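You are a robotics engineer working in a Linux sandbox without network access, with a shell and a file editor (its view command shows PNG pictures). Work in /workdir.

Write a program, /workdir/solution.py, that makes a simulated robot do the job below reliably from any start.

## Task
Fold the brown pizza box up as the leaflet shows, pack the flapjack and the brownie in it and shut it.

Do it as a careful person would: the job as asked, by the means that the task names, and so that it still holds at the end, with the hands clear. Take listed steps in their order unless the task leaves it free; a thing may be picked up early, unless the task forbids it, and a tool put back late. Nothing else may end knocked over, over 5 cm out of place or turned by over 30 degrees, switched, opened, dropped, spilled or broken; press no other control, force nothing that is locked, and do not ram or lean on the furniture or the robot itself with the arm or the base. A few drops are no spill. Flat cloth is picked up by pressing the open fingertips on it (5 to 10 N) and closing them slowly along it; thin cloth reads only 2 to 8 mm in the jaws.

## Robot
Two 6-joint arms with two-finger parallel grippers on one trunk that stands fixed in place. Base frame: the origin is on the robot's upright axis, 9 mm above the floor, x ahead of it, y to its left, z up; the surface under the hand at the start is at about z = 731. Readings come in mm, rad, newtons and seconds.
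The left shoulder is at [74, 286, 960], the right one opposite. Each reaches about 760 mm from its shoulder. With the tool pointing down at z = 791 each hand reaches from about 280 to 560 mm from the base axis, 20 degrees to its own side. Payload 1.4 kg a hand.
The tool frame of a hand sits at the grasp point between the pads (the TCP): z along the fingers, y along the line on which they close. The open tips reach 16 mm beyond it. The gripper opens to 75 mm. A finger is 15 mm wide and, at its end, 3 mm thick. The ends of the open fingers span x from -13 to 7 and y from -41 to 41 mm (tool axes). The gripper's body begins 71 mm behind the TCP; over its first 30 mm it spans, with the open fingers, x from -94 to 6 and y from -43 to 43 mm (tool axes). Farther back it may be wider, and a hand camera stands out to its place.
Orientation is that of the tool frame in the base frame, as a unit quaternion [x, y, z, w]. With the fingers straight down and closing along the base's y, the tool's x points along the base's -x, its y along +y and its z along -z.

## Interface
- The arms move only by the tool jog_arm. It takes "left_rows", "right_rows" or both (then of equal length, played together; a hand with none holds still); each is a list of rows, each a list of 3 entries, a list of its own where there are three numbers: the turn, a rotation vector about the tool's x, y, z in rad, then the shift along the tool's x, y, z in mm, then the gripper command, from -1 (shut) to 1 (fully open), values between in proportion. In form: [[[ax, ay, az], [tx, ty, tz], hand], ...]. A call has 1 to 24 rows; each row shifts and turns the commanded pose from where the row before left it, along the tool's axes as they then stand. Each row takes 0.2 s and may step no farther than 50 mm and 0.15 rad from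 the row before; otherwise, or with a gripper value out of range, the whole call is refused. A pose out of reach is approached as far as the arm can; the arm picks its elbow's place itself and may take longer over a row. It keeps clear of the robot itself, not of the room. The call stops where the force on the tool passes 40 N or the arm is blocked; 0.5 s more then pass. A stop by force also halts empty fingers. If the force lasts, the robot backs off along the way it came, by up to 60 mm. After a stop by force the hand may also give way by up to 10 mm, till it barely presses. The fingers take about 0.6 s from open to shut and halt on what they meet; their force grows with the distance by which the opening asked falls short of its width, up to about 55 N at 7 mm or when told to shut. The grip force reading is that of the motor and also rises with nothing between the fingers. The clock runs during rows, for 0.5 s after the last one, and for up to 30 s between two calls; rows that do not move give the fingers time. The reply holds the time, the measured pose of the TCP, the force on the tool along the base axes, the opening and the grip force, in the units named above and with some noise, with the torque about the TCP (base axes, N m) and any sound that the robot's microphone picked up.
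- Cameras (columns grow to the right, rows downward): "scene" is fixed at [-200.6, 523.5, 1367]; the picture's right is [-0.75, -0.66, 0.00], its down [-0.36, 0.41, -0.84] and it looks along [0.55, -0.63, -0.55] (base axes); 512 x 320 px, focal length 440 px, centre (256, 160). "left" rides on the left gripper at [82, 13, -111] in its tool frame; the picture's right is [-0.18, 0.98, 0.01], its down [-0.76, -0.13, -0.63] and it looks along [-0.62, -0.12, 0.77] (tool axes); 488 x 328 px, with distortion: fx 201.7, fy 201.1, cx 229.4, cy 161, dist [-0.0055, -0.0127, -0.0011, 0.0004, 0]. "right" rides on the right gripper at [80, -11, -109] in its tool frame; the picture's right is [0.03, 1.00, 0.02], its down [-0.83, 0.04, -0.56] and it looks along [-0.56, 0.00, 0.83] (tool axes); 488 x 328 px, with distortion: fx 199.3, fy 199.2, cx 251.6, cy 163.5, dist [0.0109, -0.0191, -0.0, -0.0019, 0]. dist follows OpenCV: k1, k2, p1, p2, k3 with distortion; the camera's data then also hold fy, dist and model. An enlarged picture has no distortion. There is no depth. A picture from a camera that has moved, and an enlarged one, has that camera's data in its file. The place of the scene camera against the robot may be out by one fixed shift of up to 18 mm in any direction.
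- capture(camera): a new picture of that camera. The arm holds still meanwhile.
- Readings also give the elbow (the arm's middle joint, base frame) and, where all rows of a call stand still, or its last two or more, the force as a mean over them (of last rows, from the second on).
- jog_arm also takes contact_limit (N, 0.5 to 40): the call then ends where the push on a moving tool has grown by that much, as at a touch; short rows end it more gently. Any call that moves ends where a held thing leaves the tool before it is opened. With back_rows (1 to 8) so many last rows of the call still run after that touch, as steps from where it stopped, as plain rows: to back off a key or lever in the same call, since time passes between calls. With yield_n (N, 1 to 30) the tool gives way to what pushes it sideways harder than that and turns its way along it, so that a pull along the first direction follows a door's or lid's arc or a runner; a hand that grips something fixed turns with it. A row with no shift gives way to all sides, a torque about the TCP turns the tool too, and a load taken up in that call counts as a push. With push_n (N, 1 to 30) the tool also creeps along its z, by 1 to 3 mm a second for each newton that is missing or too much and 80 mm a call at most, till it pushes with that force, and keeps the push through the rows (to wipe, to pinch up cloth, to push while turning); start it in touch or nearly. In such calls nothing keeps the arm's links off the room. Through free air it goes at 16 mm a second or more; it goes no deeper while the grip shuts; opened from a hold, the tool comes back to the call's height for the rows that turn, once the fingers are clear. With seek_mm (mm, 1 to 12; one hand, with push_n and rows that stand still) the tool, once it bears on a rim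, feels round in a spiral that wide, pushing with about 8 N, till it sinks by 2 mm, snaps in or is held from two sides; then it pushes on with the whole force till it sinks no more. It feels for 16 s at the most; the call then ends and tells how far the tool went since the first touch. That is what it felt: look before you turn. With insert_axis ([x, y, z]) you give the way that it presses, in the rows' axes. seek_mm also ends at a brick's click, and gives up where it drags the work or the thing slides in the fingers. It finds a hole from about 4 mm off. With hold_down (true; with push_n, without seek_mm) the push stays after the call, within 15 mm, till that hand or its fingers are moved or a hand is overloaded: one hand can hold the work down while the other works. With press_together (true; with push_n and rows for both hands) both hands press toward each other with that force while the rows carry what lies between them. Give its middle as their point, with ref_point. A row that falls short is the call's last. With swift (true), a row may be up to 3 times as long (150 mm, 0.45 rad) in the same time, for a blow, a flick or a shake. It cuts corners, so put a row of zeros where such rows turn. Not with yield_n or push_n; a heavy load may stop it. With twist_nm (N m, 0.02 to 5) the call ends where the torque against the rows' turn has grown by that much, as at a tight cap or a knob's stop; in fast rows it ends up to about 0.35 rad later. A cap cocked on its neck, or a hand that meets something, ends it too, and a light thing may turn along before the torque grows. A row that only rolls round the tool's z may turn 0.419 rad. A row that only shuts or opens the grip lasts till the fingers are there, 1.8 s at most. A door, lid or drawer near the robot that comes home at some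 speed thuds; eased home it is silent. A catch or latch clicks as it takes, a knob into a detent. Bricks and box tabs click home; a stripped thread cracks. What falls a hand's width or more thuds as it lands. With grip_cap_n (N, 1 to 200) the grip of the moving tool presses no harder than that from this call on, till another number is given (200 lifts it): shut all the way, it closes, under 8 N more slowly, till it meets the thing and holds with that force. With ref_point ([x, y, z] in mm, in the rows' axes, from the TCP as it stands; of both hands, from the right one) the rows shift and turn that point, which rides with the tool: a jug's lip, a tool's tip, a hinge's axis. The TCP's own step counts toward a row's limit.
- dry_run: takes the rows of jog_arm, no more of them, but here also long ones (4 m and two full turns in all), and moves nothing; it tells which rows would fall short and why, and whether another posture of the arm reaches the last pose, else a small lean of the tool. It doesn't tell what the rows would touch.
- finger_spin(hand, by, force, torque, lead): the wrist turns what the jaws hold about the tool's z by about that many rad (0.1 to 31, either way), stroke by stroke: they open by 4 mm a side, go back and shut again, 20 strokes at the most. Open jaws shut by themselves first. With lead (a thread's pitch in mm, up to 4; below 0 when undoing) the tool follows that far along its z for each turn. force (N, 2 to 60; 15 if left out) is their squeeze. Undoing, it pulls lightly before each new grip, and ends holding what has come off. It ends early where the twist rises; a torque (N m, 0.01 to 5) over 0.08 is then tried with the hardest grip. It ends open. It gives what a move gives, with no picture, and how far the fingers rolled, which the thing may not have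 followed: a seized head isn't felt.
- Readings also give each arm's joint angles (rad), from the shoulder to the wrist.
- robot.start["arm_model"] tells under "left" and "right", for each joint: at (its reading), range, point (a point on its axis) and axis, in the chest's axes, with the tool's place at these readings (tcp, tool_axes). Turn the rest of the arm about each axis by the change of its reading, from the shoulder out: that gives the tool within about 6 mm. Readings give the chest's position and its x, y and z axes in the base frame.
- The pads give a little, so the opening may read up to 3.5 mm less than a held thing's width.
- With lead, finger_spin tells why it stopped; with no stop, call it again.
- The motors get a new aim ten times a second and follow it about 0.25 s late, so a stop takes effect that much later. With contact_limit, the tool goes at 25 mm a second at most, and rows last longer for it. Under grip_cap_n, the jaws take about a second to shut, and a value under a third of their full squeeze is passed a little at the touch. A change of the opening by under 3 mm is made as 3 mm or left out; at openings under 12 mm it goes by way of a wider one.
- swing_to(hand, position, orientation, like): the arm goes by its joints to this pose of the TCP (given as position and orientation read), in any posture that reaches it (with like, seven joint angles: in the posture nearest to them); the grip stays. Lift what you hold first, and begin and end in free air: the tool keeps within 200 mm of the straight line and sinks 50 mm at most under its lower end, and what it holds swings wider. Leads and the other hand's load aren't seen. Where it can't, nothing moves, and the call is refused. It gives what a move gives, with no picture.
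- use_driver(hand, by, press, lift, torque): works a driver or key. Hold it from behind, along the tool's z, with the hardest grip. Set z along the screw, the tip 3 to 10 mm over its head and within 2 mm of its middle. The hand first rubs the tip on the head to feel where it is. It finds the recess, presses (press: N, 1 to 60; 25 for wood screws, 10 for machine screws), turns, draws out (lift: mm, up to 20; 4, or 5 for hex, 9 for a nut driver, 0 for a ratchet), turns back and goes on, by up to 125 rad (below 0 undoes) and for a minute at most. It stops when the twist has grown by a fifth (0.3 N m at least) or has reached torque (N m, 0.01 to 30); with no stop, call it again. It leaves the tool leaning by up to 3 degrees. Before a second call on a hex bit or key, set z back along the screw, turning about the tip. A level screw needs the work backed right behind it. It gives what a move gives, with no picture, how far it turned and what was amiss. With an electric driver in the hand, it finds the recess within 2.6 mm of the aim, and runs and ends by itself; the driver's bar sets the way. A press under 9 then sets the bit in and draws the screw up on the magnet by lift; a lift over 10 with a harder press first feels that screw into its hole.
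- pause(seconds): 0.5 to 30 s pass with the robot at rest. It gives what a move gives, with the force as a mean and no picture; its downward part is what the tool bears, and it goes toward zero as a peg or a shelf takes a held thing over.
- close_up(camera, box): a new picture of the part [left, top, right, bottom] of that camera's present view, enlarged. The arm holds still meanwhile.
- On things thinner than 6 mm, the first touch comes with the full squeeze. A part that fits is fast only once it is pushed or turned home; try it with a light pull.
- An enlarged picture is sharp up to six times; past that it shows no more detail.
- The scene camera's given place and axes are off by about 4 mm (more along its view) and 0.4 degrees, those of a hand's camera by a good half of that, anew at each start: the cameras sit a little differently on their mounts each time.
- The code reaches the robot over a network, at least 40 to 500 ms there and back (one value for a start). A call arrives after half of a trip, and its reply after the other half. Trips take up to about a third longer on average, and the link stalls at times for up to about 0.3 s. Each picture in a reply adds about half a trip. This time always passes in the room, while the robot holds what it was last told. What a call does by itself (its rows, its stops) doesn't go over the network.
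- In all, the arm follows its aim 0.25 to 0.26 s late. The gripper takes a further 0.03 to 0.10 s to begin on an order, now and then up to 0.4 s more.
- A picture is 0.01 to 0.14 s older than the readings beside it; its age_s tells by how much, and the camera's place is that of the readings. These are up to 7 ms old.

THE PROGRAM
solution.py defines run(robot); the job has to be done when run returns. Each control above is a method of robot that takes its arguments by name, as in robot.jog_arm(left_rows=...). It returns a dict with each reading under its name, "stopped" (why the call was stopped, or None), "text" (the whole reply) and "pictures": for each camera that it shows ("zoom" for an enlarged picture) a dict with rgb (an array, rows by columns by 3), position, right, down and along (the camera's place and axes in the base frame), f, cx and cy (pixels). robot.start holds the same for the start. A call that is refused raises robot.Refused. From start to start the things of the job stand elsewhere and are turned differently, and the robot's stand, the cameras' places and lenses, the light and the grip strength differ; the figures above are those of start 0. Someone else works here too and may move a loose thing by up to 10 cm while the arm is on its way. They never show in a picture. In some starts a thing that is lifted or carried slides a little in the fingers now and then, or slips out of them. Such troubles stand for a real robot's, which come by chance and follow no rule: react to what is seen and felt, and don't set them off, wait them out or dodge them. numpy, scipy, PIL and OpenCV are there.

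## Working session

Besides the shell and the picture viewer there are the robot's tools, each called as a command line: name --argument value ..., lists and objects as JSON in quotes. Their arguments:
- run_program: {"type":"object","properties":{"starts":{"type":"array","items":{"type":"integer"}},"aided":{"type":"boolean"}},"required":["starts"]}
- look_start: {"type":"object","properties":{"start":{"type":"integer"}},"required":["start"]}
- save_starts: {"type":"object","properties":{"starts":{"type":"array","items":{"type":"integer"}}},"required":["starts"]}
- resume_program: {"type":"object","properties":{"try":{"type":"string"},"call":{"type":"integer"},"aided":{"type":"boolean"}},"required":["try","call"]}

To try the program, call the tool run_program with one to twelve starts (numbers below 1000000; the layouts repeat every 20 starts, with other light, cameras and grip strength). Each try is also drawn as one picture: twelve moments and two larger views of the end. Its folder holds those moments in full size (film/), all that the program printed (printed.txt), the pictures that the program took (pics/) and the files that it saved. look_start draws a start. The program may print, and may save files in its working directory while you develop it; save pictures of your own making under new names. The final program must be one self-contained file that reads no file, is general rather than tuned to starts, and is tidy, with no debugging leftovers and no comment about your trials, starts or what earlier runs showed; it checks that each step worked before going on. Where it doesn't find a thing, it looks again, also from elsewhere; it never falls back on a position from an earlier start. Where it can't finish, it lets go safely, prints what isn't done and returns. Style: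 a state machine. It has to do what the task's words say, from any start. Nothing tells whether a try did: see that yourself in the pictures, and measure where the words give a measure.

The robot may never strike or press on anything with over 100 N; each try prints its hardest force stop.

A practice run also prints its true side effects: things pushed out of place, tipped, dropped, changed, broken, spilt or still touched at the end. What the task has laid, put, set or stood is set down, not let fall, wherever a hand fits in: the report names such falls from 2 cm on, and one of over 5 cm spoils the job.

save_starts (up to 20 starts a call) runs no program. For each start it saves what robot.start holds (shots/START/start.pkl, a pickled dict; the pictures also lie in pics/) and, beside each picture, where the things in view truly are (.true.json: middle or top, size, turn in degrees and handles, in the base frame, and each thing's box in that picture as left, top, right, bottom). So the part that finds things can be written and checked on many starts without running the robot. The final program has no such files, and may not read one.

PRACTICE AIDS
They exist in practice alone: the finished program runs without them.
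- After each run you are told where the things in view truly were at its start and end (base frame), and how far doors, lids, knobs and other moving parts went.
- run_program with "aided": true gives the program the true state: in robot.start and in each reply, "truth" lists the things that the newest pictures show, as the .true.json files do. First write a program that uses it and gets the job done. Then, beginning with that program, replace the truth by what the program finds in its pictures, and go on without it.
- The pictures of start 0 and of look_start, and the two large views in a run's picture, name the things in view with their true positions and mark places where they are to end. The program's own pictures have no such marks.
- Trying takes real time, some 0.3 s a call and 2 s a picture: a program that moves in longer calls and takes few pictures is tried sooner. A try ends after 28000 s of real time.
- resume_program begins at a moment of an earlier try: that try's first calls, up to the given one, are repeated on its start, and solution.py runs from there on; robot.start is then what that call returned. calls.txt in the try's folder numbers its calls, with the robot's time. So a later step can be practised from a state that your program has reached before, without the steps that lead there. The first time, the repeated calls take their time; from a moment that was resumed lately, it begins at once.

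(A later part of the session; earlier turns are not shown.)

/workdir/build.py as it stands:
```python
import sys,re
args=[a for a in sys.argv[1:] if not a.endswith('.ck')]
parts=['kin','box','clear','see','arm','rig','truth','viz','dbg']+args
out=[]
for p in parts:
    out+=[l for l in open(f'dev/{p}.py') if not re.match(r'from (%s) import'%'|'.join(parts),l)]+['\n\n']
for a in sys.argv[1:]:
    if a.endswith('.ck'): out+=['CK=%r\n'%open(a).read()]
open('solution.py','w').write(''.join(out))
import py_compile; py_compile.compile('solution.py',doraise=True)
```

```bash
cd /workdir; ls dev runs | head -120; wc -l dev/*.py
```

```text
dev:
a1.py
a2.py
a3.py
a4.py
a5.py
a6.py
a7.py
a8.py
arm.py
box.py
clear.py
dbg.py
e1.py
e10.py
e2.py
e3.py
e4.py
e5.py
e6.py
e7.py
e8.py
e9.py
fold.py
fric.py
kin.py
lags.py
lib0.py
rig.py
see.py
truth.py
viz.py

runs:
002_start6
004_start12
005_start12
005_start13
006_start6
006_start9
007_start6
008_start6
009_start9
010_start6
011_start9
012_start9
013_start9
014_start2
015_start2
016_start9
017_start9
018_start9
019_start9
020_start9
021_start9
022_start9
023_start9
024_start9
025_start9
026_start9
027_start9
028_start9
029_start9
030_start9
031_start9
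032_start9
033_start9
034_start9
035_start9
036_start9
037_start9
038_start9
    17 dev/a1.py
    24 dev/a2.py
    30 dev/a3.py
    17 dev/a4.py
    20 dev/a5.py
    15 dev/a6.py
    12 dev/a7.py
    24 dev/a8.py
   153 dev/arm.py
    73 dev/box.py
    55 dev/clear.py
   129 dev/dbg.py
    21 dev/e1.py
    18 dev/e10.py
    31 dev/e2.py
    23 dev/e3.py
    26 dev/e4.py
    20 dev/e5.py
    55 dev/e6.py
    47 dev/e7.py
    19 dev/e8.py
    57 dev/e9.py
   304 dev/fold.py
    40 dev/fric.py
   112 dev/kin.py
    10 dev/lags.py
    41 dev/lib0.py
   306 dev/rig.py
   180 dev/see.py
    20 dev/truth.py
    14 dev/viz.py
  1913 total
```

```bash
cd /workdir/dev; cat e10.py; cat e9.py; cat build.py
```

```text
def s_lock(rig):
    L,R=rig.arms; see('front','top','inner','side+','front ear+'); arm=L
    st=take_front_stance(rig,L,60,0)
    touch = st.on_edge([rig.angles[name] for name in FRONT], 12)
    rig.go(arm, st.leading(touch + (0, 12), step=12,width=50), grip_cap_n=200); rig.trim(arm,1.5)
    shapes=[(66,33,72),(76,38,78),(84,46,86)]
    rig.follow(arm, [st.rolling(s) for s in shapes],[st.swing_axes(sum(s)) for s in shapes], (1, -2, -2), (18, 2.5, 2), (2, 0.5, 0))
    rig.go(arm,*st.pinching())
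    for G in (10,16,22):
        rig.go(arm,st.way((3,18),0,14),rest=3); rig.go(arm,st.way((3,38),0,14,(0,5),step=3)); tell(rig,'up',arm)
        rig.go(arm, st.way((1.5, 38), 0, 9, (-3, 0), opening=0), rest=6, grip_cap_n=G); tell(rig,'grip',arm)
        rig.follow(arm,[st.way((1.5,z),0,9,opening=0) for z in (28,18,10)],[st.swing_axes(180)]*3,(5,-3,-2),(26,-1,2),(14,-2,0))
        rig.go(arm,Way(arm.goal(),step=10)); tell(rig,'down',arm)
        if _DBG['robot'] and any('sound' in t for t in _DBG['txt']): break
    rig.go(arm, st.way((8, 20), 0, 24), rest=3)
    rig.lift_off(L); rig.lift_off(R); sense(rig)
    if rig.angles['top']<70: raise Trouble('no lock')
STEPS=[0,0,0,0,0,s_lock,s_wingfar,s_wingnear,s_flap]
def sense(rig,guess={},G=None,tag=''):
    rig.angles.update(guess)
    if not _DBG['robot']: return
    sync(rig); rig.angles.update({n:x['now'] for n,x in truth_of(rig.robot.log[-1][2]).items() if 'now' in x}); tell(rig,tag)
def see(*n): _DBG['watch']=n
def pry(rig,n,alongs):
    for k in range(4):
        pry_up(rig,rig.right,n,alongs); sense(rig,{n:17})
        if rig.angles[n]>(5 if n=='inner' else 13): return
    raise Trouble('pry')
def s_far(rig):
    L,R=rig.arms; see('side+','front ear+')
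    pry(rig,'side+',(0,-30,30))
    bend_over(rig,R,'side+',(-30,-55),147,[(-45,60)],1); sense(rig,{'side+':80}); rig.travel(L,PARKED)
def s_near(rig):
    L,R=rig.arms; see('side-','front ear-')
    drag_blank(rig,R,(400,rig.places[-1][1],0),[(0,-50)]); sense(rig)
    pry(rig,'side-',(0,-30,30))
    bend_over(rig,R,'side-',(-30,-55),147,[(25,60),(0,75)],4); sense(rig,{'side-':80}); rig.travel(L,PARKED)
def s_ears(rig):
    L,R=rig.arms
    drag_blank(rig,R,(355,-150,0),[(0,-30)]); sense(rig)
    for arm,e,v in ((R,'back',55),(L,'front',-55)):
      for k in '+-':
        n=e+' ear'+k; see(n,'side'+k)
        tuck_ear(rig,arm,n,145,[(0,v)]); sense(rig,{n:80})
def s_front(rig):
    L,R=rig.arms; rig.travel(L,PARKED); see('front','top','inner','side+','side-','front ear+','front ear-')
    pry(rig,'inner',(0,))
    raise_front(rig,L); sense(rig,{'front':60,'top':20,'inner':20})
def s_roll(rig):
    L,R=rig.arms; see('front','top','inner','side+','side-','front ear+','front ear-')
    roll_inner(rig,L); sense(rig)
    if rig.angles['top']<70: raise Trouble('no lock')
def s_wingfar(rig):
    L,R=rig.arms; see('wing+','lid','back'); rig.travel(L,PARKED)
    drag_blank(rig,R,(368,-90,0),[(0,-70)]); sense(rig)
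    pry(rig,'wing+',(0,-20))
    bend_over(rig,R,'wing+',(25,0),163,[(-45,-195),(-45,-175)]); sense(rig,{'wing+':90})
def s_wingnear(rig):
    L,R=rig.arms; see('wing-','lid','back'); rig.travel(L,PARKED)
    pry(rig,'wing-',(0,-20))
    bend_over(rig,R,'wing-',(25,0,-20),163,[(35,-180),(15,-170)]); sense(rig,{'wing-':90})
def s_flap(rig):
    L,R=rig.arms; see('flap','lid','back'); rig.travel(L,PARKED)
    pry(rig,'flap',(0,))
    bend_over(rig,R,'flap',(0,25),170,[(-35,-200),(-35,-185)],1); sense(rig,{'flap':90})
STEPS=[s_far,s_near,s_ears,s_front,s_roll,s_wingfar,s_wingnear,s_flap][:4]
def main(robot):
    rig=restore()
    if rig is None:
        rig=aided_setup(robot); rig.play({rig.left:rig.left.sweep(PARK)}); save(rig,'cal')
    snap(rig,(0,-80,0),330); sense(rig)
    for i in range(getattr(rig,'done',0),len(STEPS)):
        try: STEPS[i](rig)
        except Trouble as e: debug('!',str(e)[-300:]); snap(rig,(0,-80,0),330); break
        snap(rig,(0,-80,0),330); rig.done=i+1; save(rig,STEPS[i].__name__)cat: build.py: No such file or directory
```

```bash
cd /workdir/dev; cat fold.py
```

```text
from rig import *  #DEV

DEPTHS = {"side": SIDE_END - SIDE_U, "wing": WING_END - WING_U, "flap": FLAP_V - FLAP_END, "inne": INNER_END - INNER_V}
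CREASE_MOMENT = 200.0       # N mm that it takes to bend a long crease
TILTS = (0, 10, -10, 20, -20, 30, -30, 40, -40)


def cos(degrees):
    return np.cos(np.radians(degrees))


def sin(degrees):
    return np.sin(np.radians(degrees))


def on_panel(radius, angle):
    """Place (outward from the crease, above the table) on the outer face of a panel at this angle."""
    return np.array([radius * cos(angle) + CARD / 2 * sin(angle), radius * sin(angle) + CARD / 2 * (1 - cos(angle))])


class Stance:
    """A way for a hand to stand astride a crease that lies on the table, with an outer and an inner finger."""

    def __init__(self, rig, name, along, tilt, facing, lean=0):
        self.rig, self.name, self.along, self.tilt, self.facing, self.lean = rig, name, along, tilt, facing, lean

    def __repr__(self): return str((self.name, self.along, self.tilt, self.facing, self.lean))  #DEV

    def axes(self):
        """Outward, up and along the crease, from the table under it."""
        _, point, direction, _ = PANELS[self.name]
        out = np.array([*direction, 0.0])
        along = np.cross(out, UP)
        return self.rig.box() @ frame(np.c_[out, UP, along], np.r_[point, 0] + self.along * np.abs(along))

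    def finger(self, width, which=1):
        """The lower inner corner of the outer (1) or inner (-1) fingertip, in the hand's axes."""
        return TIP + [-5 * np.sign(self.tilt * self.facing), which * self.facing * width / 2, 0]

    def way(self, place, lean, width, push=(0, 0), which=1, opening=None, step=5.0):
        """That fingertip at a place (outward, up), the hand's top leaning outward by some degrees."""
        axes, at = self.axes(), self.finger(width, which)
        y, z = self.facing * np.array([cos(lean), -sin(lean), 0]), -np.array([sin(lean), cos(lean), 0])
        R = np.c_[np.cross(y, z), y, z] @ turn([0, np.radians(self.tilt) * self.facing, 0])
        return Way(axes @ frame(R, np.r_[place, 0] - R @ at), width if opening is None else opening,
                   axes[:3, :2] @ push, step, at)

    def swing_axes(self, angle):
        """Onward, toward the crease and along it, for a panel at this angle."""
        return self.axes()[:3, :3] @ turn([0, 0, np.radians(angle + 90)])


def stances(rig, name, alongs, leans=(0,)):
    return [Stance(rig, name, along, tilt, facing, lean)
            for tilt, lean, along, facing in product(TILTS, leans, alongs, (1, -1))]


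def pressing_pose(rig, place, heading, tilt, facing, height=CARD):
    """Both open fingertips on a place of the blank, the hand's top tilted toward a heading."""
    back = np.array([cos(heading), sin(heading), 0])
    z = -cos(tilt) * UP - sin(tilt) * back
    y = facing * np.cross(UP, back)
    R = np.c_[np.cross(y, z), y, z]
    return rig.box() @ frame(R, np.r_[place, height] - R @ (TIP - [4 * facing * (tilt > 0), 0, 0]))


def pressing_options(arm, places):
    sign = 1 if arm.side == "left" else -1
    return [(place, sign * heading, tilt, facing) for tilt, place, heading, facing
            in product((0, 15, 30, 40, 50), places, (90, 115, 65, 140, 40), (1, -1))]


def choose_with_hold(rig, arm, plan, options, places, force):
    """An option for the working hand, and the waypoint at which the other one presses the blank down meanwhile."""
    def hold(option):
        return [Way(pressing_pose(rig, *option), 50, -force * UP), Way(pressing_pose(rig, *option, 85), 50)]

    option, holding = rig.choose_both(arm, plan, options, hold, pressing_options(rig.other(arm), places))
    return option, hold(holding)[0]


def press_down(rig, arm, way, first=False):
    rig.hover(arm, way, first=first)
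    rig.go(arm, Way(frame(origin=12 * UP) @ way.pose, step=15), Way(way.pose, step=4),
           Way(way.pose, push=-4 * UP, step=2), Way(way.pose, push=way.push[:3], step=8))


def pry_up(rig, arm, name, alongs):
    """Lifts a flat panel's edge off the table: the inner finger holds the blank down, the outer one pinches
    the edge, and the hand rolls about the inner one. Gives whether the edge was caught."""
    depth, load = DEPTHS[name[:4]], (-5, -25)
    foot = (depth + 6 - FULL_OPEN, CARD)

    def rolled(stance, angle, span, push=load):
        reach = on_panel(depth, angle) - (depth - span, CARD)
        lean = -np.degrees(np.arctan2(reach[1], reach[0]))
        return stance.way(foot, lean, np.linalg.norm(reach), push, -1, opening=50, step=4.5)

    stance = rig.choose(arm, lambda s: [s.way(foot, 3, FULL_OPEN, (0, load[1]), -1), rolled(s, 45, 69),
                                        s.way((foot[0], 85), 3, FULL_OPEN, which=-1)], stances(rig, name, alongs))
    above = stance.way((foot[0], 10), 4, FULL_OPEN, which=-1, step=12)
    rig.hover(arm, above)
    rig.go(arm, above)
    rig.trim(arm)
    rig.go(arm, stance.way(foot, 3, FULL_OPEN, which=-1, step=3), stance.way(foot, 3, FULL_OPEN, (0, load[1]), -1, step=8))
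    rig.go(arm, stance.way(foot, 2.5, 69, load, -1, opening=50, step=100), rest=5, grip_cap_n=14)
    span = arm.width
    debug("pry", name, span)  #DEV
    caught = span > 60
    ways = [rolled(stance, angle, span) for angle in (15, 30, 45, 45)] if caught else []
    lean = -25 if caught else 2
    rig.go(arm, *ways, stance.way(foot, lean, span - 5, (0, -4), -1, opening=50, step=12),
           stance.way((foot[0], 8), lean, FULL_OPEN, which=-1))
    rig.lift_off(arm)
    return caught


def bend_over(rig, arm, name, alongs, to_angle, holds, dwell=0):
    """Pushes a panel whose edge is off the table round its crease, while the other hand holds the blank."""
    depth, begin, width = DEPTHS[name[:4]], rig.angles[name], 45
    bite = min(depth * sin(begin), 14)

    def at(stance, angle, push=0.0):
        place = on_panel(depth, angle) - (0, bite) if angle < 80 else on_panel(depth - 13, angle)
        return stance.way(place, stance.lean, width, push * np.array([-sin(angle), cos(angle)]))

    def behind(stance, height):
        return stance.way((depth * cos(begin) + 7, height), stance.lean, width, step=12)

    def plan(stance):
        return [behind(stance, 85), at(stance, begin, 6), at(stance, 90, 8), at(stance, to_angle, 14)]

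    holder = rig.other(arm)
    stance, hold = choose_with_hold(rig, arm, plan, stances(rig, name, alongs, (12, 5)), holds, 18)
    rig.hover(arm, behind(stance, 5))
    press_down(rig, holder, hold)
    low = depth * sin(begin) - bite
    rig.go(arm, behind(stance, low + 6))
    rig.trim(arm, 1.5)
    rig.go(arm, stance.way((depth * cos(begin) + 2, low), stance.lean, width, (0, -2)))
    angles = np.linspace(begin + 8, to_angle, int((to_angle - begin) / 16) + 1)
    reached = rig.follow(arm, [at(stance, angle) for angle in angles], map(stance.swing_axes, angles),
                         (3, 0, -2), (20, 4, 2), (CREASE_MOMENT / depth, 3, 0))
    debug("bent", name, watch(rig))  #DEV
    for _ in range(dwell*bool(rig.robot)): rig.robot.pause(seconds=30)  #DEV
    rig.go(arm, *[at(stance, angle) for angle in angles[angles > 60][::-2]])
    rig.lift_off(arm)
    rig.lift_off(holder)
    return reached == len(angles)


def drag_blank(rig, arm, to, places):
    """Slides the blank toward a place (x, y, yaw) with the open fingertips pressed on it."""
    shift = frame(turn([0, 0, to[2]]), [*to[:2], rig.table]) @ inverse(rig.box())

    def plan(option):
        pose, above = pressing_pose(rig, *option), pressing_pose(rig, *option, 85)
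        return [Way(T, FULL_OPEN, -10 * UP) for T in (pose, shift @ pose)] + [Way(T, FULL_OPEN) for T in (above, shift @ above)]

    option = rig.choose(arm, plan, pressing_options(arm, places))
    first, last = plan(option)[:2]
    press_down(rig, arm, first, True)
    before = arm.pose()
    push = 4 * unit(last.pose[:3, 3] - first.pose[:3, 3]) - 10 * UP
    rig.go(arm, Way(first.pose, push=push), Way(last.pose, push=push, step=6), last)
    moved = arm.pose() @ inverse(before) @ rig.box()
    rig.box_moved(6, 0.04, [*moved[:2, 3], np.arctan2(moved[1, 0], moved[0, 0])])
    rig.lift_off(arm)


def ear_way(rig, name, angle, heading, tilt, lift=0.0):
    """Shut fingertips against the outer face of an ear that stands on its side wall."""
    _, (u, v), (_, end), _ = PANELS[name]
    T = panel_frames({**rig.angles, name: angle})[name]
    tip = apply(T, [np.sign(u) * (SIDE_U + 27), v + end * 36, -5])
    back = np.array([0, end, 0])
    z = -cos(tilt) * UP - sin(tilt) * back
    y = unit(np.cross(z, [cos(heading), sin(heading), 0]))
    R = np.c_[np.cross(y, z), y, z]
    return Way(rig.box() @ frame(R, tip + lift * UP - R @ (TIP + [3, 0, 0])), 1, step=7)


def tuck_ear(rig, arm, name, to_angle, holds):
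    """Swings an ear into the box while the other hand holds it."""
    angles = [*np.linspace(rig.angles[name] - 20, to_angle, 9), to_angle - 25, to_angle - 50]

    def plan(option):
        return [ear_way(rig, name, angles[0], *option, 55)] + [ear_way(rig, name, a, *option) for a in angles[:9:4]]

    outward = 0 if name.endswith("+") else 180
    options = [(outward + off, tilt) for tilt in (0, 15, 25) for off in (0, 30, -30, 60, -60, 90, -90, 135, -135, 180)]
    option, hold = choose_with_hold(rig, arm, plan, options, holds, 12)
    ways = [ear_way(rig, name, angle, *option) for angle in angles]
    rig.hover(arm, ways[0])
    press_down(rig, rig.other(arm), hold)
    rig.go(arm, *ways[:9], grip_cap_n=200)
    rig.trim(arm, 3)
    debug("ear", name, watch(rig))  #DEV
    rig.go(arm, *ways[9:])
    rig.lift_off(arm)
    rig.lift_off(rig.other(arm))


def polar(radius, angle):
    return radius * np.array([cos(angle), sin(angle)])


class FrontStance(Stance):
    """A way for a hand to work on the front wall from outside, with the back of its inner finger."""

    def leading(self, place, push=(0, 0), step=5, width=1):
        return self.way(place + np.array([2.5, 0]), self.lean, width, push, -1, step=step)

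    def on_edge(self, shape, bite):
        """Where the fingertip lies when it reaches a bite past the inner wall's edge."""
        T = inverse(self.axes()) @ self.rig.box() @ panel_frames(dict(zip(FRONT, shape)))["inner"]
        return apply(T, (0, INNER_END, 0))[:2] - polar(bite, max(90 - self.lean, sum(shape)))

    def rolling(self, shape):
        """The inner finger on the inner wall, the outer one behind the front wall."""
        place = self.on_edge(shape, 10)
        return self.leading(place, width=max((5 - place[0]) / cos(self.lean), 1))

    def pinching(self):
        return [self.way((4, 19), 15, 35, (0, -3), step=3), self.way((2.5, 18), 5, 27, (-2, -2), step=3),
                self.way((2, 17), 0, 18, (-3, -1), step=3)]


FRONT = ("front", "top", "inner")


def take_front_stance(rig, arm, height, along=0):
    """Brings a hand before the front wall, and has the other one hold the box."""
    def plan(stance):
        return ([stance.leading((110, up)) for up in (85, height)] + stance.pinching()[-1:]
                + [stance.rolling(shape) for shape in ((60, 20, 20), (95, 40, 40))])

    options = [FrontStance(rig, "front", along, tilt, facing, 24) for tilt, facing in product(TILTS, (1, -1))]
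    angles, rig.angles = rig.angles, {**rig.angles, **dict.fromkeys(FRONT, 90)}
    stance, hold = choose_with_hold(rig, arm, plan, options, [(0, -50)], 16)
    rig.angles = angles
    rig.hover(arm, stance.leading((110, height)))
    press_down(rig, rig.other(arm), hold)
    return stance


def raise_front(rig, arm):
    """Lifts the inner wall's edge, takes a deeper bite of it, and pushes the front wall upright and the creases
    on top of it as far as they go."""
    stance = take_front_stance(rig, arm, 3)
    leading = stance.leading
    rig.go(arm, leading((109, 8), step=12), grip_cap_n=200)
    rig.trim(arm, 1.5)
    rig.go(arm, leading((102, 1), (0, -2)), leading((100, 1), (-3, 0)))
    lifting = (10, 20, 30, 40, 50)
    rig.follow(arm, [leading(polar(98 - angle / 12, angle)) for angle in lifting],
               map(stance.swing_axes, lifting), (1, 0, -2), (8, 3, 2), (2, 2, 0))
    rig.go(arm, leading(polar(100, 30)), leading((115, 30)))
    sense(rig, {'front': 16, 'top': 5, 'inner': 10})  #DEV
    touch = stance.on_edge([rig.angles[name] for name in FRONT], 11)
    rig.go(arm, leading(touch + (8, 0)))
    rig.trim(arm, 1.5)
    rig.go(arm, leading(touch, (-1.5, 0)))
    shapes = [(25, 8, 18), (42, 8, 18), (60, 8, 18), (78, 8, 18), (94, 10, 20), (99, 24, 26), (100, 38, 34)]
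    rig.follow(arm, [leading(stance.on_edge(shape, 11)) for shape in shapes],
               [stance.swing_axes(sum(shape)) for shape in shapes], (1, -3, -2), (9, 1.5, 2), (2, 1, 0))
    rig.go(arm, leading((0, 88)), leading((50, 80)), leading((70, 85)))
    rig.lift_off(rig.other(arm))


def roll_inner(rig, arm):
    """Rolls the inner wall down over the ears, and pinches both walls together so that the tabs go home."""
    stance = take_front_stance(rig, arm, 60, -45)
    touch = stance.on_edge([rig.angles[name] for name in FRONT], 10)
    rig.go(arm, stance.leading(touch + (10, 0), step=12), grip_cap_n=200)
    rig.trim(arm, 1.5)
    shapes = [(70, 26, 26), (78, 34, 32), (82, 41, 39), (83, 49, 47), (84, 56, 56), (84, 64, 64)]
    reached = rig.follow(arm, [stance.rolling(shape) for shape in shapes],
                         [stance.swing_axes(sum(shape)) for shape in shapes], (1, -2, -2), (18, 2.5, 2), (2, 0.5, 0))
    snap(rig, (0, 70, 30), 150)  #DEV
    for way in stance.pinching():
        rig.go(arm, way)
        tell(rig, 'pinch', arm)  #DEV
    rig.go(arm, stance.way((1.5, 17), 0, 10, (-2, -1), opening=0), rest=6, grip_cap_n=14)
    tell(rig, 'pinched', arm)  #DEV
    rig.angles.update(dict.fromkeys(FRONT + ("side+", "side-", "front ear+", "front ear-"), 90))
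    other = rig.other(arm)
    rig.lift_off(other)

    def plan(option):
        return [Way(pressing_pose(rig, *option, 52), 20, -25 * UP), Way(pressing_pose(rig, *option, 85), 20)]

    ridge = plan(rig.choose(other, plan, pressing_options(other, [(60, 86)])))[0]
    rig.hover(other, ridge, first=False)
    rig.go(other, Way(frame(origin=10 * UP) @ ridge.pose))
    rig.trim(other, 1.2)
    rig.go(other, Way(ridge.pose, step=4), Way(ridge.pose, push=-4 * UP, step=2))
    for force in (10, 16, 22, 28):
        rig.go(other, Way(ridge.pose, push=-force * UP, step=6))
        debug('ridge', force, watch(rig))  #DEV
    snap(rig, (0, 70, 30), 150)  #DEV
    rig.go(arm, stance.way((8, 20), 0, 24), rest=3)
    rig.lift_off(other)
    rig.lift_off(arm)
```

```bash
cd /workdir/dev; cat rig.py
```

```text
from arm import *  #DEV
from see import *  #DEV
from clear import *  #DEV
from itertools import product

ARMS_APART = 24.0
MOST_LACK = 13.0
APEXES = np.array([[5.2, -38.6, 15.0], [5.2, 38.6, 15.0]])


class Rig:
    """Both arms and what is known of the box; every look at the box also improves the arms' calibration."""

    def __init__(self, robot):
        self.robot = robot
        self.left, self.right = Arm("left", robot.start), Arm("right", robot.start)
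        self.arms = (self.left, self.right)
        self.table = 740.0
        self.angles = dict.fromkeys(CREASES, 0.0)
        self.places, self.drifts, self.sights = [], [], []
        self.covariance = np.diag(np.tile(ERROR_SPREAD, 2) ** 2)

    # Motion

    def send(self, aims, rest=1, **options):
        """Plays the arms' aims together, and some rows of rest. Card that springs away from a finger stops
        the robot as a lost load would; the move then goes on from there."""
        aims = {arm: arm.spaced(its) for arm, its in aims.items()}
        count = max(map(len, aims.values())) + rest
        aims = {arm: its + its[-1:] * (count - len(its)) for arm, its in aims.items()}
        for first in range(0, count, 24):
            rows = {arm.side + "_rows": [arm.row(*aim) for aim in its[first:first + 24]] for arm, its in aims.items()}
            reply = self.robot.jog_arm(**rows, **options)
            for arm in self.arms:
                arm.read(reply)
            if 'sound' in reply['text'] or 'click' in reply['text']: debug('! sound', [l for l in reply['text'].split('\n') if 'sound' in l or 'click' in l])  #DEV
            stopped = reply["stopped"] or ""
            if "left the tool" in stopped and not (self.left.holding or self.right.holding):
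                debug('!', stopped[:60])  #DEV
                row = re.search(r"row (\d+)", stopped)
                done = first + (int(row[1]) - 1 if row else 0)
                remaining = {arm: aims[arm][done:] if arm in aims else [(arm.aim, arm.opening)] for arm in self.arms}
                for arm in self.arms:
                    arm.aim = arm.q.copy()
                return self.send(remaining, **options)
            if stopped or "out of reach" in reply["text"]:
                for arm in self.arms:
                    arm.let_be()
                raise Trouble("a move was cut short: %s" % (stopped or "out of reach"))

    def play(self, steps, **options):
        for arm, its in steps.items():
            if min(arm.chain.margin(q) for q, _, _ in its) < 0.01:
                debug(min((q for q, _, _ in its), key=arm.chain.margin).round(2).tolist())  #DEV
                raise Trouble("the %s hand can't reach" % arm.side)
        self.send({arm: arm.aims(its) for arm, its in steps.items()}, **options)

    def go(self, arm, *ways, **options):
        self.play({arm: arm.lines(ways)}, **options)

    def reset(self, arm):
        """Tells the robot anew, as an absolute pose, where an arm in free air is meant to be."""
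        T = arm.chain.pose(arm.aim)
        reply = self.robot.swing_to(hand=arm.side, position=T[:3, 3].tolist(), like=np.insert(arm.aim, 2, 0).tolist(),
                                    orientation=Rotation.from_matrix(T[:3, :3]).as_quat().tolist())
        arm.read(reply)

    def trim(self, arm, within=0.8):
        """Nudges a hand in free air until it is where it was asked to be."""
        for _ in range(5):
            if np.linalg.norm(apply(arm.pose(), TIP) - apply(arm.goal(), TIP)) < within:
                break
            self.send({arm: [arm.trimmed_aim()]})

    def follow(self, arm, ways, axes, low, high, force=(0, 0, 0), slack=5.0):
        """Goes through the waypoints against a load, which is learned on the way in each waypoint's own axes
        and kept within bounds. Gives how many waypoints were reached."""
        force = np.array(force, float)
        for reached, (way, R) in enumerate(zip(ways, axes)):
            for _ in range(6):
                self.go(arm, Way(way.pose, way.opening, R @ force, way.step, way.at))
                lag = R.T @ (apply(way.pose, way.at) - apply(arm.pose(), way.at))
                give = (R.T @ arm.chain.jacobian(arm.q, way.at)[:3]) ** 2 @ (1 / STIFFNESS)
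                was, force = force, np.clip(force + 0.7 * lag / give, low, high)
                debug("follow", reached, was, lag, watch(self))  #DEV
                if lag[0] < slack and abs(force[1] - was[1]) * give[1] < slack:
                    break
                if lag[0] >= slack and was[0] >= high[0]:
                    return reached
        return len(ways)

    # Planning

    def other(self, arm):
        return self.left if arm is self.right else self.right

    def cramp(self, arm, q, opening, push=np.zeros(6), touching=True):
        """By how many mm the arm would lack room, and its spheres; when touching, its fingers may be at the box."""
        aim = q + arm.press_angles(q, push) if push.any() else q
        spheres = arm_spheres(arm, q, opening)
        aimed = arm_spheres(arm, aim, opening) if push.any() else spheres
        bulk = spheres[2 * len(FINGER) * touching:].copy()
        bulk[:, :3] = apply(inverse(self.box()), bulk[:, :3])
        box_gap = min(gaps.min() for gaps in panel_gaps(bulk, panel_frames(self.angles)).values())
        lacks = [120 * (0.15 - min(arm.chain.margin(q), 0.1 + arm.chain.margin(aim))),
                 40 - min(trunk_gap(spheres), trunk_gap(aimed)), 14 - box_gap, 16 - (bulk[:, 2] - bulk[:, 3]).min()]
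        self.why = lacks  #DEV
        return max(0, *lacks), spheres

    def rate(self, arm, plan, options):
        """(lack of room, option, spheres) for each option whose waypoints, plan(option), the arm can reach."""
        for rank, option in enumerate(options):
            worst, filled = 0, []
            for way in plan(option):
                lack, spheres = self.cramp(arm, arm.joints_for(way.pose), way.opening, way.push)
                worst = max(worst, lack)
                filled.append(spheres[spheres[:, 3] > 3.5])
                if worst > MOST_LACK:
                    if os.environ.get('WHY'): print(option, np.round(self.why))  #DEV
                    break
            else:
                yield worst + 2 * rank / len(options), option, np.vstack(filled)

    def choose(self, arm, plan, options):
        """The first of the options that leave the arm most room."""
        other = self.other(arm)
        others = arm_spheres(other, other.q, other.width)
        best, least = None, MOST_LACK + 2
        for lack, option, spheres in self.rate(arm, plan, options):
            if os.environ.get('WHY'): print(option, lack, sphere_gap(spheres, others))  #DEV
            lack += max(0, ARMS_APART - sphere_gap(spheres, others))
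            if lack < least:
                best, least = option, lack
            if least < 2:
                break
        debug("! choose", arm.side, best, round(least, 1))  #DEV
        if best is None:
            raise Trouble("the %s hand has no room to work" % arm.side)
        return best

    def choose_both(self, arm, plan, options, others_plan, others_options):
        """An option for each arm, such that they can work side by side."""
        firsts, seconds = (sorted(self.rate(*its), key=lambda rated: rated[0]) for its in
                           ((arm, plan, options), (self.other(arm), others_plan, others_options)))
        best, least = None, MOST_LACK + 2
        for first, second in sorted(product(firsts[:50], seconds[:50]), key=lambda pair: pair[0][0] + pair[1][0]):
            if first[0] + second[0] >= least:
                break
            lack = first[0] + second[0] + max(0, ARMS_APART - sphere_gap(first[2], second[2]))
            if lack < least:
                best, least = (first[1], second[1]), lack
        debug("! choose", arm.side, best, round(least, 1), len(firsts), len(seconds))  #DEV
        if best is None:
            raise Trouble("the hands have no room to work together")
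        return best

    def travel(self, arm, q, opening=FULL_OPEN, first=False):
        """Takes a hand through free air to these joint angles, over the box and round the other arm,
        which is parked if this one goes first and finds it in the way."""
        other = self.other(arm)
        others = arm_spheres(other, other.q, other.width)

        def raised(q, by):
            return q + [0, -0.45 * by, -0.25 * by, np.clip(0.7 * by, 0, 1.3 - q[3]), 0, 0]

        def lack(route):
            rooms = (self.cramp(arm, a + share * (b - a), FULL_OPEN, touching=False)
                     for a, b in zip(route, route[1:]) for share in np.arange(0.05, 1, 0.1))
            return max(max(own, ARMS_APART - sphere_gap(spheres, others)) for own, spheres in rooms)

        best, least = None, np.inf
        for by in (0, 0.25, 0.5, 0.9, 1.4):
            route = [arm.wanted] + [raised(arm.wanted, by), raised(q, by)] * (by > 0) + [q]
            cost = lack(route) + 2 * by
            if cost < least:
                best, least = route, cost
            if cost < 2 * by + 1:
                break
        if first and least > 4 and not np.allclose(other.wanted, PARKED):
            self.travel(other, PARKED)
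            return self.travel(arm, q, opening)
        if least > 5: debug("! travel", arm.side, least, np.round(self.why))  #DEV
        if least > 22:
            raise Trouble("the %s hand has no free way" % arm.side)
        self.play({arm: arm.sweep(best, opening)})

    def hover(self, arm, way, height=85.0, first=True):
        """Takes a hand to a height over a waypoint."""
        lift = self.table + height - apply(way.pose, TIP)[2]
        self.travel(arm, arm.joints_for(frame(origin=lift * UP) @ way.pose), way.opening, first)

    def lift_off(self, arm, height=85.0):
        """Stops pressing, where the hand has got to, and raises it straight up."""
        here = frame(arm.goal()[:3, :3], (arm.pose() if arm.push.any() else arm.goal())[:3, 3])
        lift = max(self.table + height - apply(here, TIP)[2], 10)
        self.go(arm, Way(frame(origin=6 * UP) @ here, step=10), Way(frame(origin=lift * UP) @ here, step=15))

    # Estimation

    def box(self, epoch=-1):
        x, y, yaw = self.places[epoch]
        return frame(turn([0, 0, yaw]), [x, y, self.table])

    def box_moved(self, by_mm, by_rad, to=None):
        """Notes that the box may now be so far from where it was, or from where it was taken to."""
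        self.places.append(np.array(self.places[-1] if to is None else to, float))
        first = len(self.places) == 1
        spread = np.array([by_mm, by_mm, by_rad])
        self.drifts.append((self.places[-1] - (0 if first else self.places[-2]), spread))
        size = len(self.covariance)
        grow = np.vstack([np.eye(size), np.eye(size)[-3:] * (not first)])
        self.covariance = grow @ self.covariance @ grow.T
        self.covariance[-3:, -3:] += np.diag(spread ** 2)

    def predict(self, arm, q, strain, epoch):
        """Hand pose in the box's axes, and its change (hand axes) with every unknown."""
        T, slopes = arm.corrected(q, strain, slopes=True)
        B, count = self.box(epoch), len(ERROR_MEAN)
        H = np.zeros((6, len(self.covariance)))
        first = count * self.arms.index(arm)
        H[:, first:first + count] = slopes
        back, first = T[:3, :3].T, 2 * count + 3 * epoch
        H[3:, first:first + 2] = -back[:, :2]
        H[:, first + 2] = -np.r_[back[:, 2], back @ np.cross([0, 0, 1], T[:3, 3] - B[:3, 3])]
        return inverse(B) @ T, H

    def adjust(self):
        """Fits the arms' errors and the box's places to all sights so far."""
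        count, size = len(ERROR_MEAN), len(self.covariance)
        links = np.eye(size)
        links[2 * count + 3:, 2 * count:-3] -= np.eye(size - 2 * count - 3)
        mean = np.concatenate([ERROR_MEAN, ERROR_MEAN] + [d[0] for d in self.drifts])
        weight = np.concatenate([ERROR_SPREAD, ERROR_SPREAD] + [d[1] for d in self.drifts]) ** -2.0
        for sweep in range(4):
            x = np.concatenate([self.left.errors, self.right.errors] + self.places)
            normal, pull = links.T * weight @ links, links.T * weight @ (mean - links @ x)
            for arm, q, strain, epoch, seen, information in self.sights:
                T, H = self.predict(arm, q, strain, epoch)
                miss = twist(inverse(T) @ seen)
                trust = H.T @ information / (1 + (miss @ information @ miss / 20 if sweep > 1 else 0))
                normal, pull = normal + trust @ H, pull + trust @ miss
            self.covariance = np.linalg.inv(normal)
            x = x + self.covariance @ pull
            self.left.errors, self.right.errors = x[:count], x[count:2 * count]
            self.places = list(x[2 * count:].reshape(-1, 3))

    def picture(self, arm):
        return prepare(self.robot.capture(camera=arm.side)["pictures"][arm.side])

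    def look(self, arm, skip=(), picture=None):
        """Finds the box in the hand's camera, by all panels but the skipped ones. Gives how well it matched."""
        picture = picture or self.picture(arm)
        epoch = len(self.places) - 1
        T, H = self.predict(arm, arm.q, arm.strain(), epoch)
        jitter = np.diag([0.002] * 3 + [0.5] * 3) ** 2
        prior = 2 * H @ self.covariance @ H.T + 9 * jitter
        pieces = [p for p in visible_lines(self.angles, (T @ arm.lens)[:3, 3]) if p[0] not in skip]
        frames = panel_frames(self.angles)
        points = np.array([apply(frames[name], ends) for name, _, ends in pieces])

        def place(x):
            return apply(inverse(T @ frame(turn(x[:3]), x[3:]) @ arm.lens), points)

        x, covariance, match, seen = fit_lines(picture, pieces, place, prior)
        quality = match[seen].mean() if seen.sum() > 15 else 0.0
        debug("look", arm.side, seen.sum(), round(quality, 2), np.degrees(x[:3]), x[3:], overlay=(picture, place(x), match))  #DEV
        if quality > 0.3:
            gained = np.linalg.inv(covariance) - 0.9 * np.linalg.inv(prior)
            x = np.linalg.solve(gained, np.linalg.solve(covariance, x))
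            self.sights.append((arm, arm.q, arm.strain(), epoch, T @ frame(turn(x[:3]), x[3:]),
                                np.linalg.inv(np.linalg.inv(gained) + jitter)))
            self.adjust()
        return quality

    def zoom(self, arm, points, border):
        """Enlarged picture of the part of the hand camera's view that holds these points (hand axes)."""
        whole = self.robot.start["pictures"][arm.side]
        pixels = to_pixels(whole, apply(inverse(arm.lens), points))
        size = np.array(whole["rgb"].shape[1::-1])
        box = np.r_[np.clip(pixels.min(0) - border, 0, size - 40), np.clip(pixels.max(0) + border, 40, size)]
        picture = prepare(self.robot.close_up(camera=arm.side, box=box.astype(int).tolist())["pictures"]["zoom"])
        return picture

    def find_fingertips(self, arm, pictures):
        """Sets the camera's place on the hand by where enlarged pictures on different grounds show the open tips."""
        ys, zs = np.arange(-9, 9, 0.1), np.arange(9, -12, -0.1)
        rays = []
        for tip in APEXES:
            grid = apply(inverse(arm.mount), tip + np.stack(np.broadcast_arrays(0, ys[None], zs[:, None]), -1))
            red = np.max([cv2.remap(p["rgb"][..., 0], to_pixels(p, grid).astype(np.float32), None, cv2.INTER_LINEAR)
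                          for p in pictures], 0)
            low, high = np.percentile(red[-30:], 8), np.median(red[:60])
            labels, _ = ndimage.label(red < (low + high) / 2)
            finger = labels == labels[-1, red[-1].argmin()]
            top = finger.any(1).argmax()
            if high < 1.8 * low + 10 or not 5 < top < len(zs) - 30 or finger[top + 12].sum() > 50:
                return False
            rays.append(unit(tip + [0, ys[finger[top + 12]].mean(), zs[top]] - arm.mount[:3, 3]))
        square = [np.eye(3) - np.outer(ray, ray) for ray in rays]
        lens = np.linalg.solve(sum(square) + 0.02 * np.eye(3),
                               sum(A @ tip for A, tip in zip(square, APEXES)) + 0.02 * arm.mount[:3, 3])
        debug("lens", arm.side, lens - arm.mount[:3, 3])  #DEV
        if np.linalg.norm(lens - arm.mount[:3, 3]) > 9:
            return False
        arm.lens[:3, 3] = lens
        return True
```

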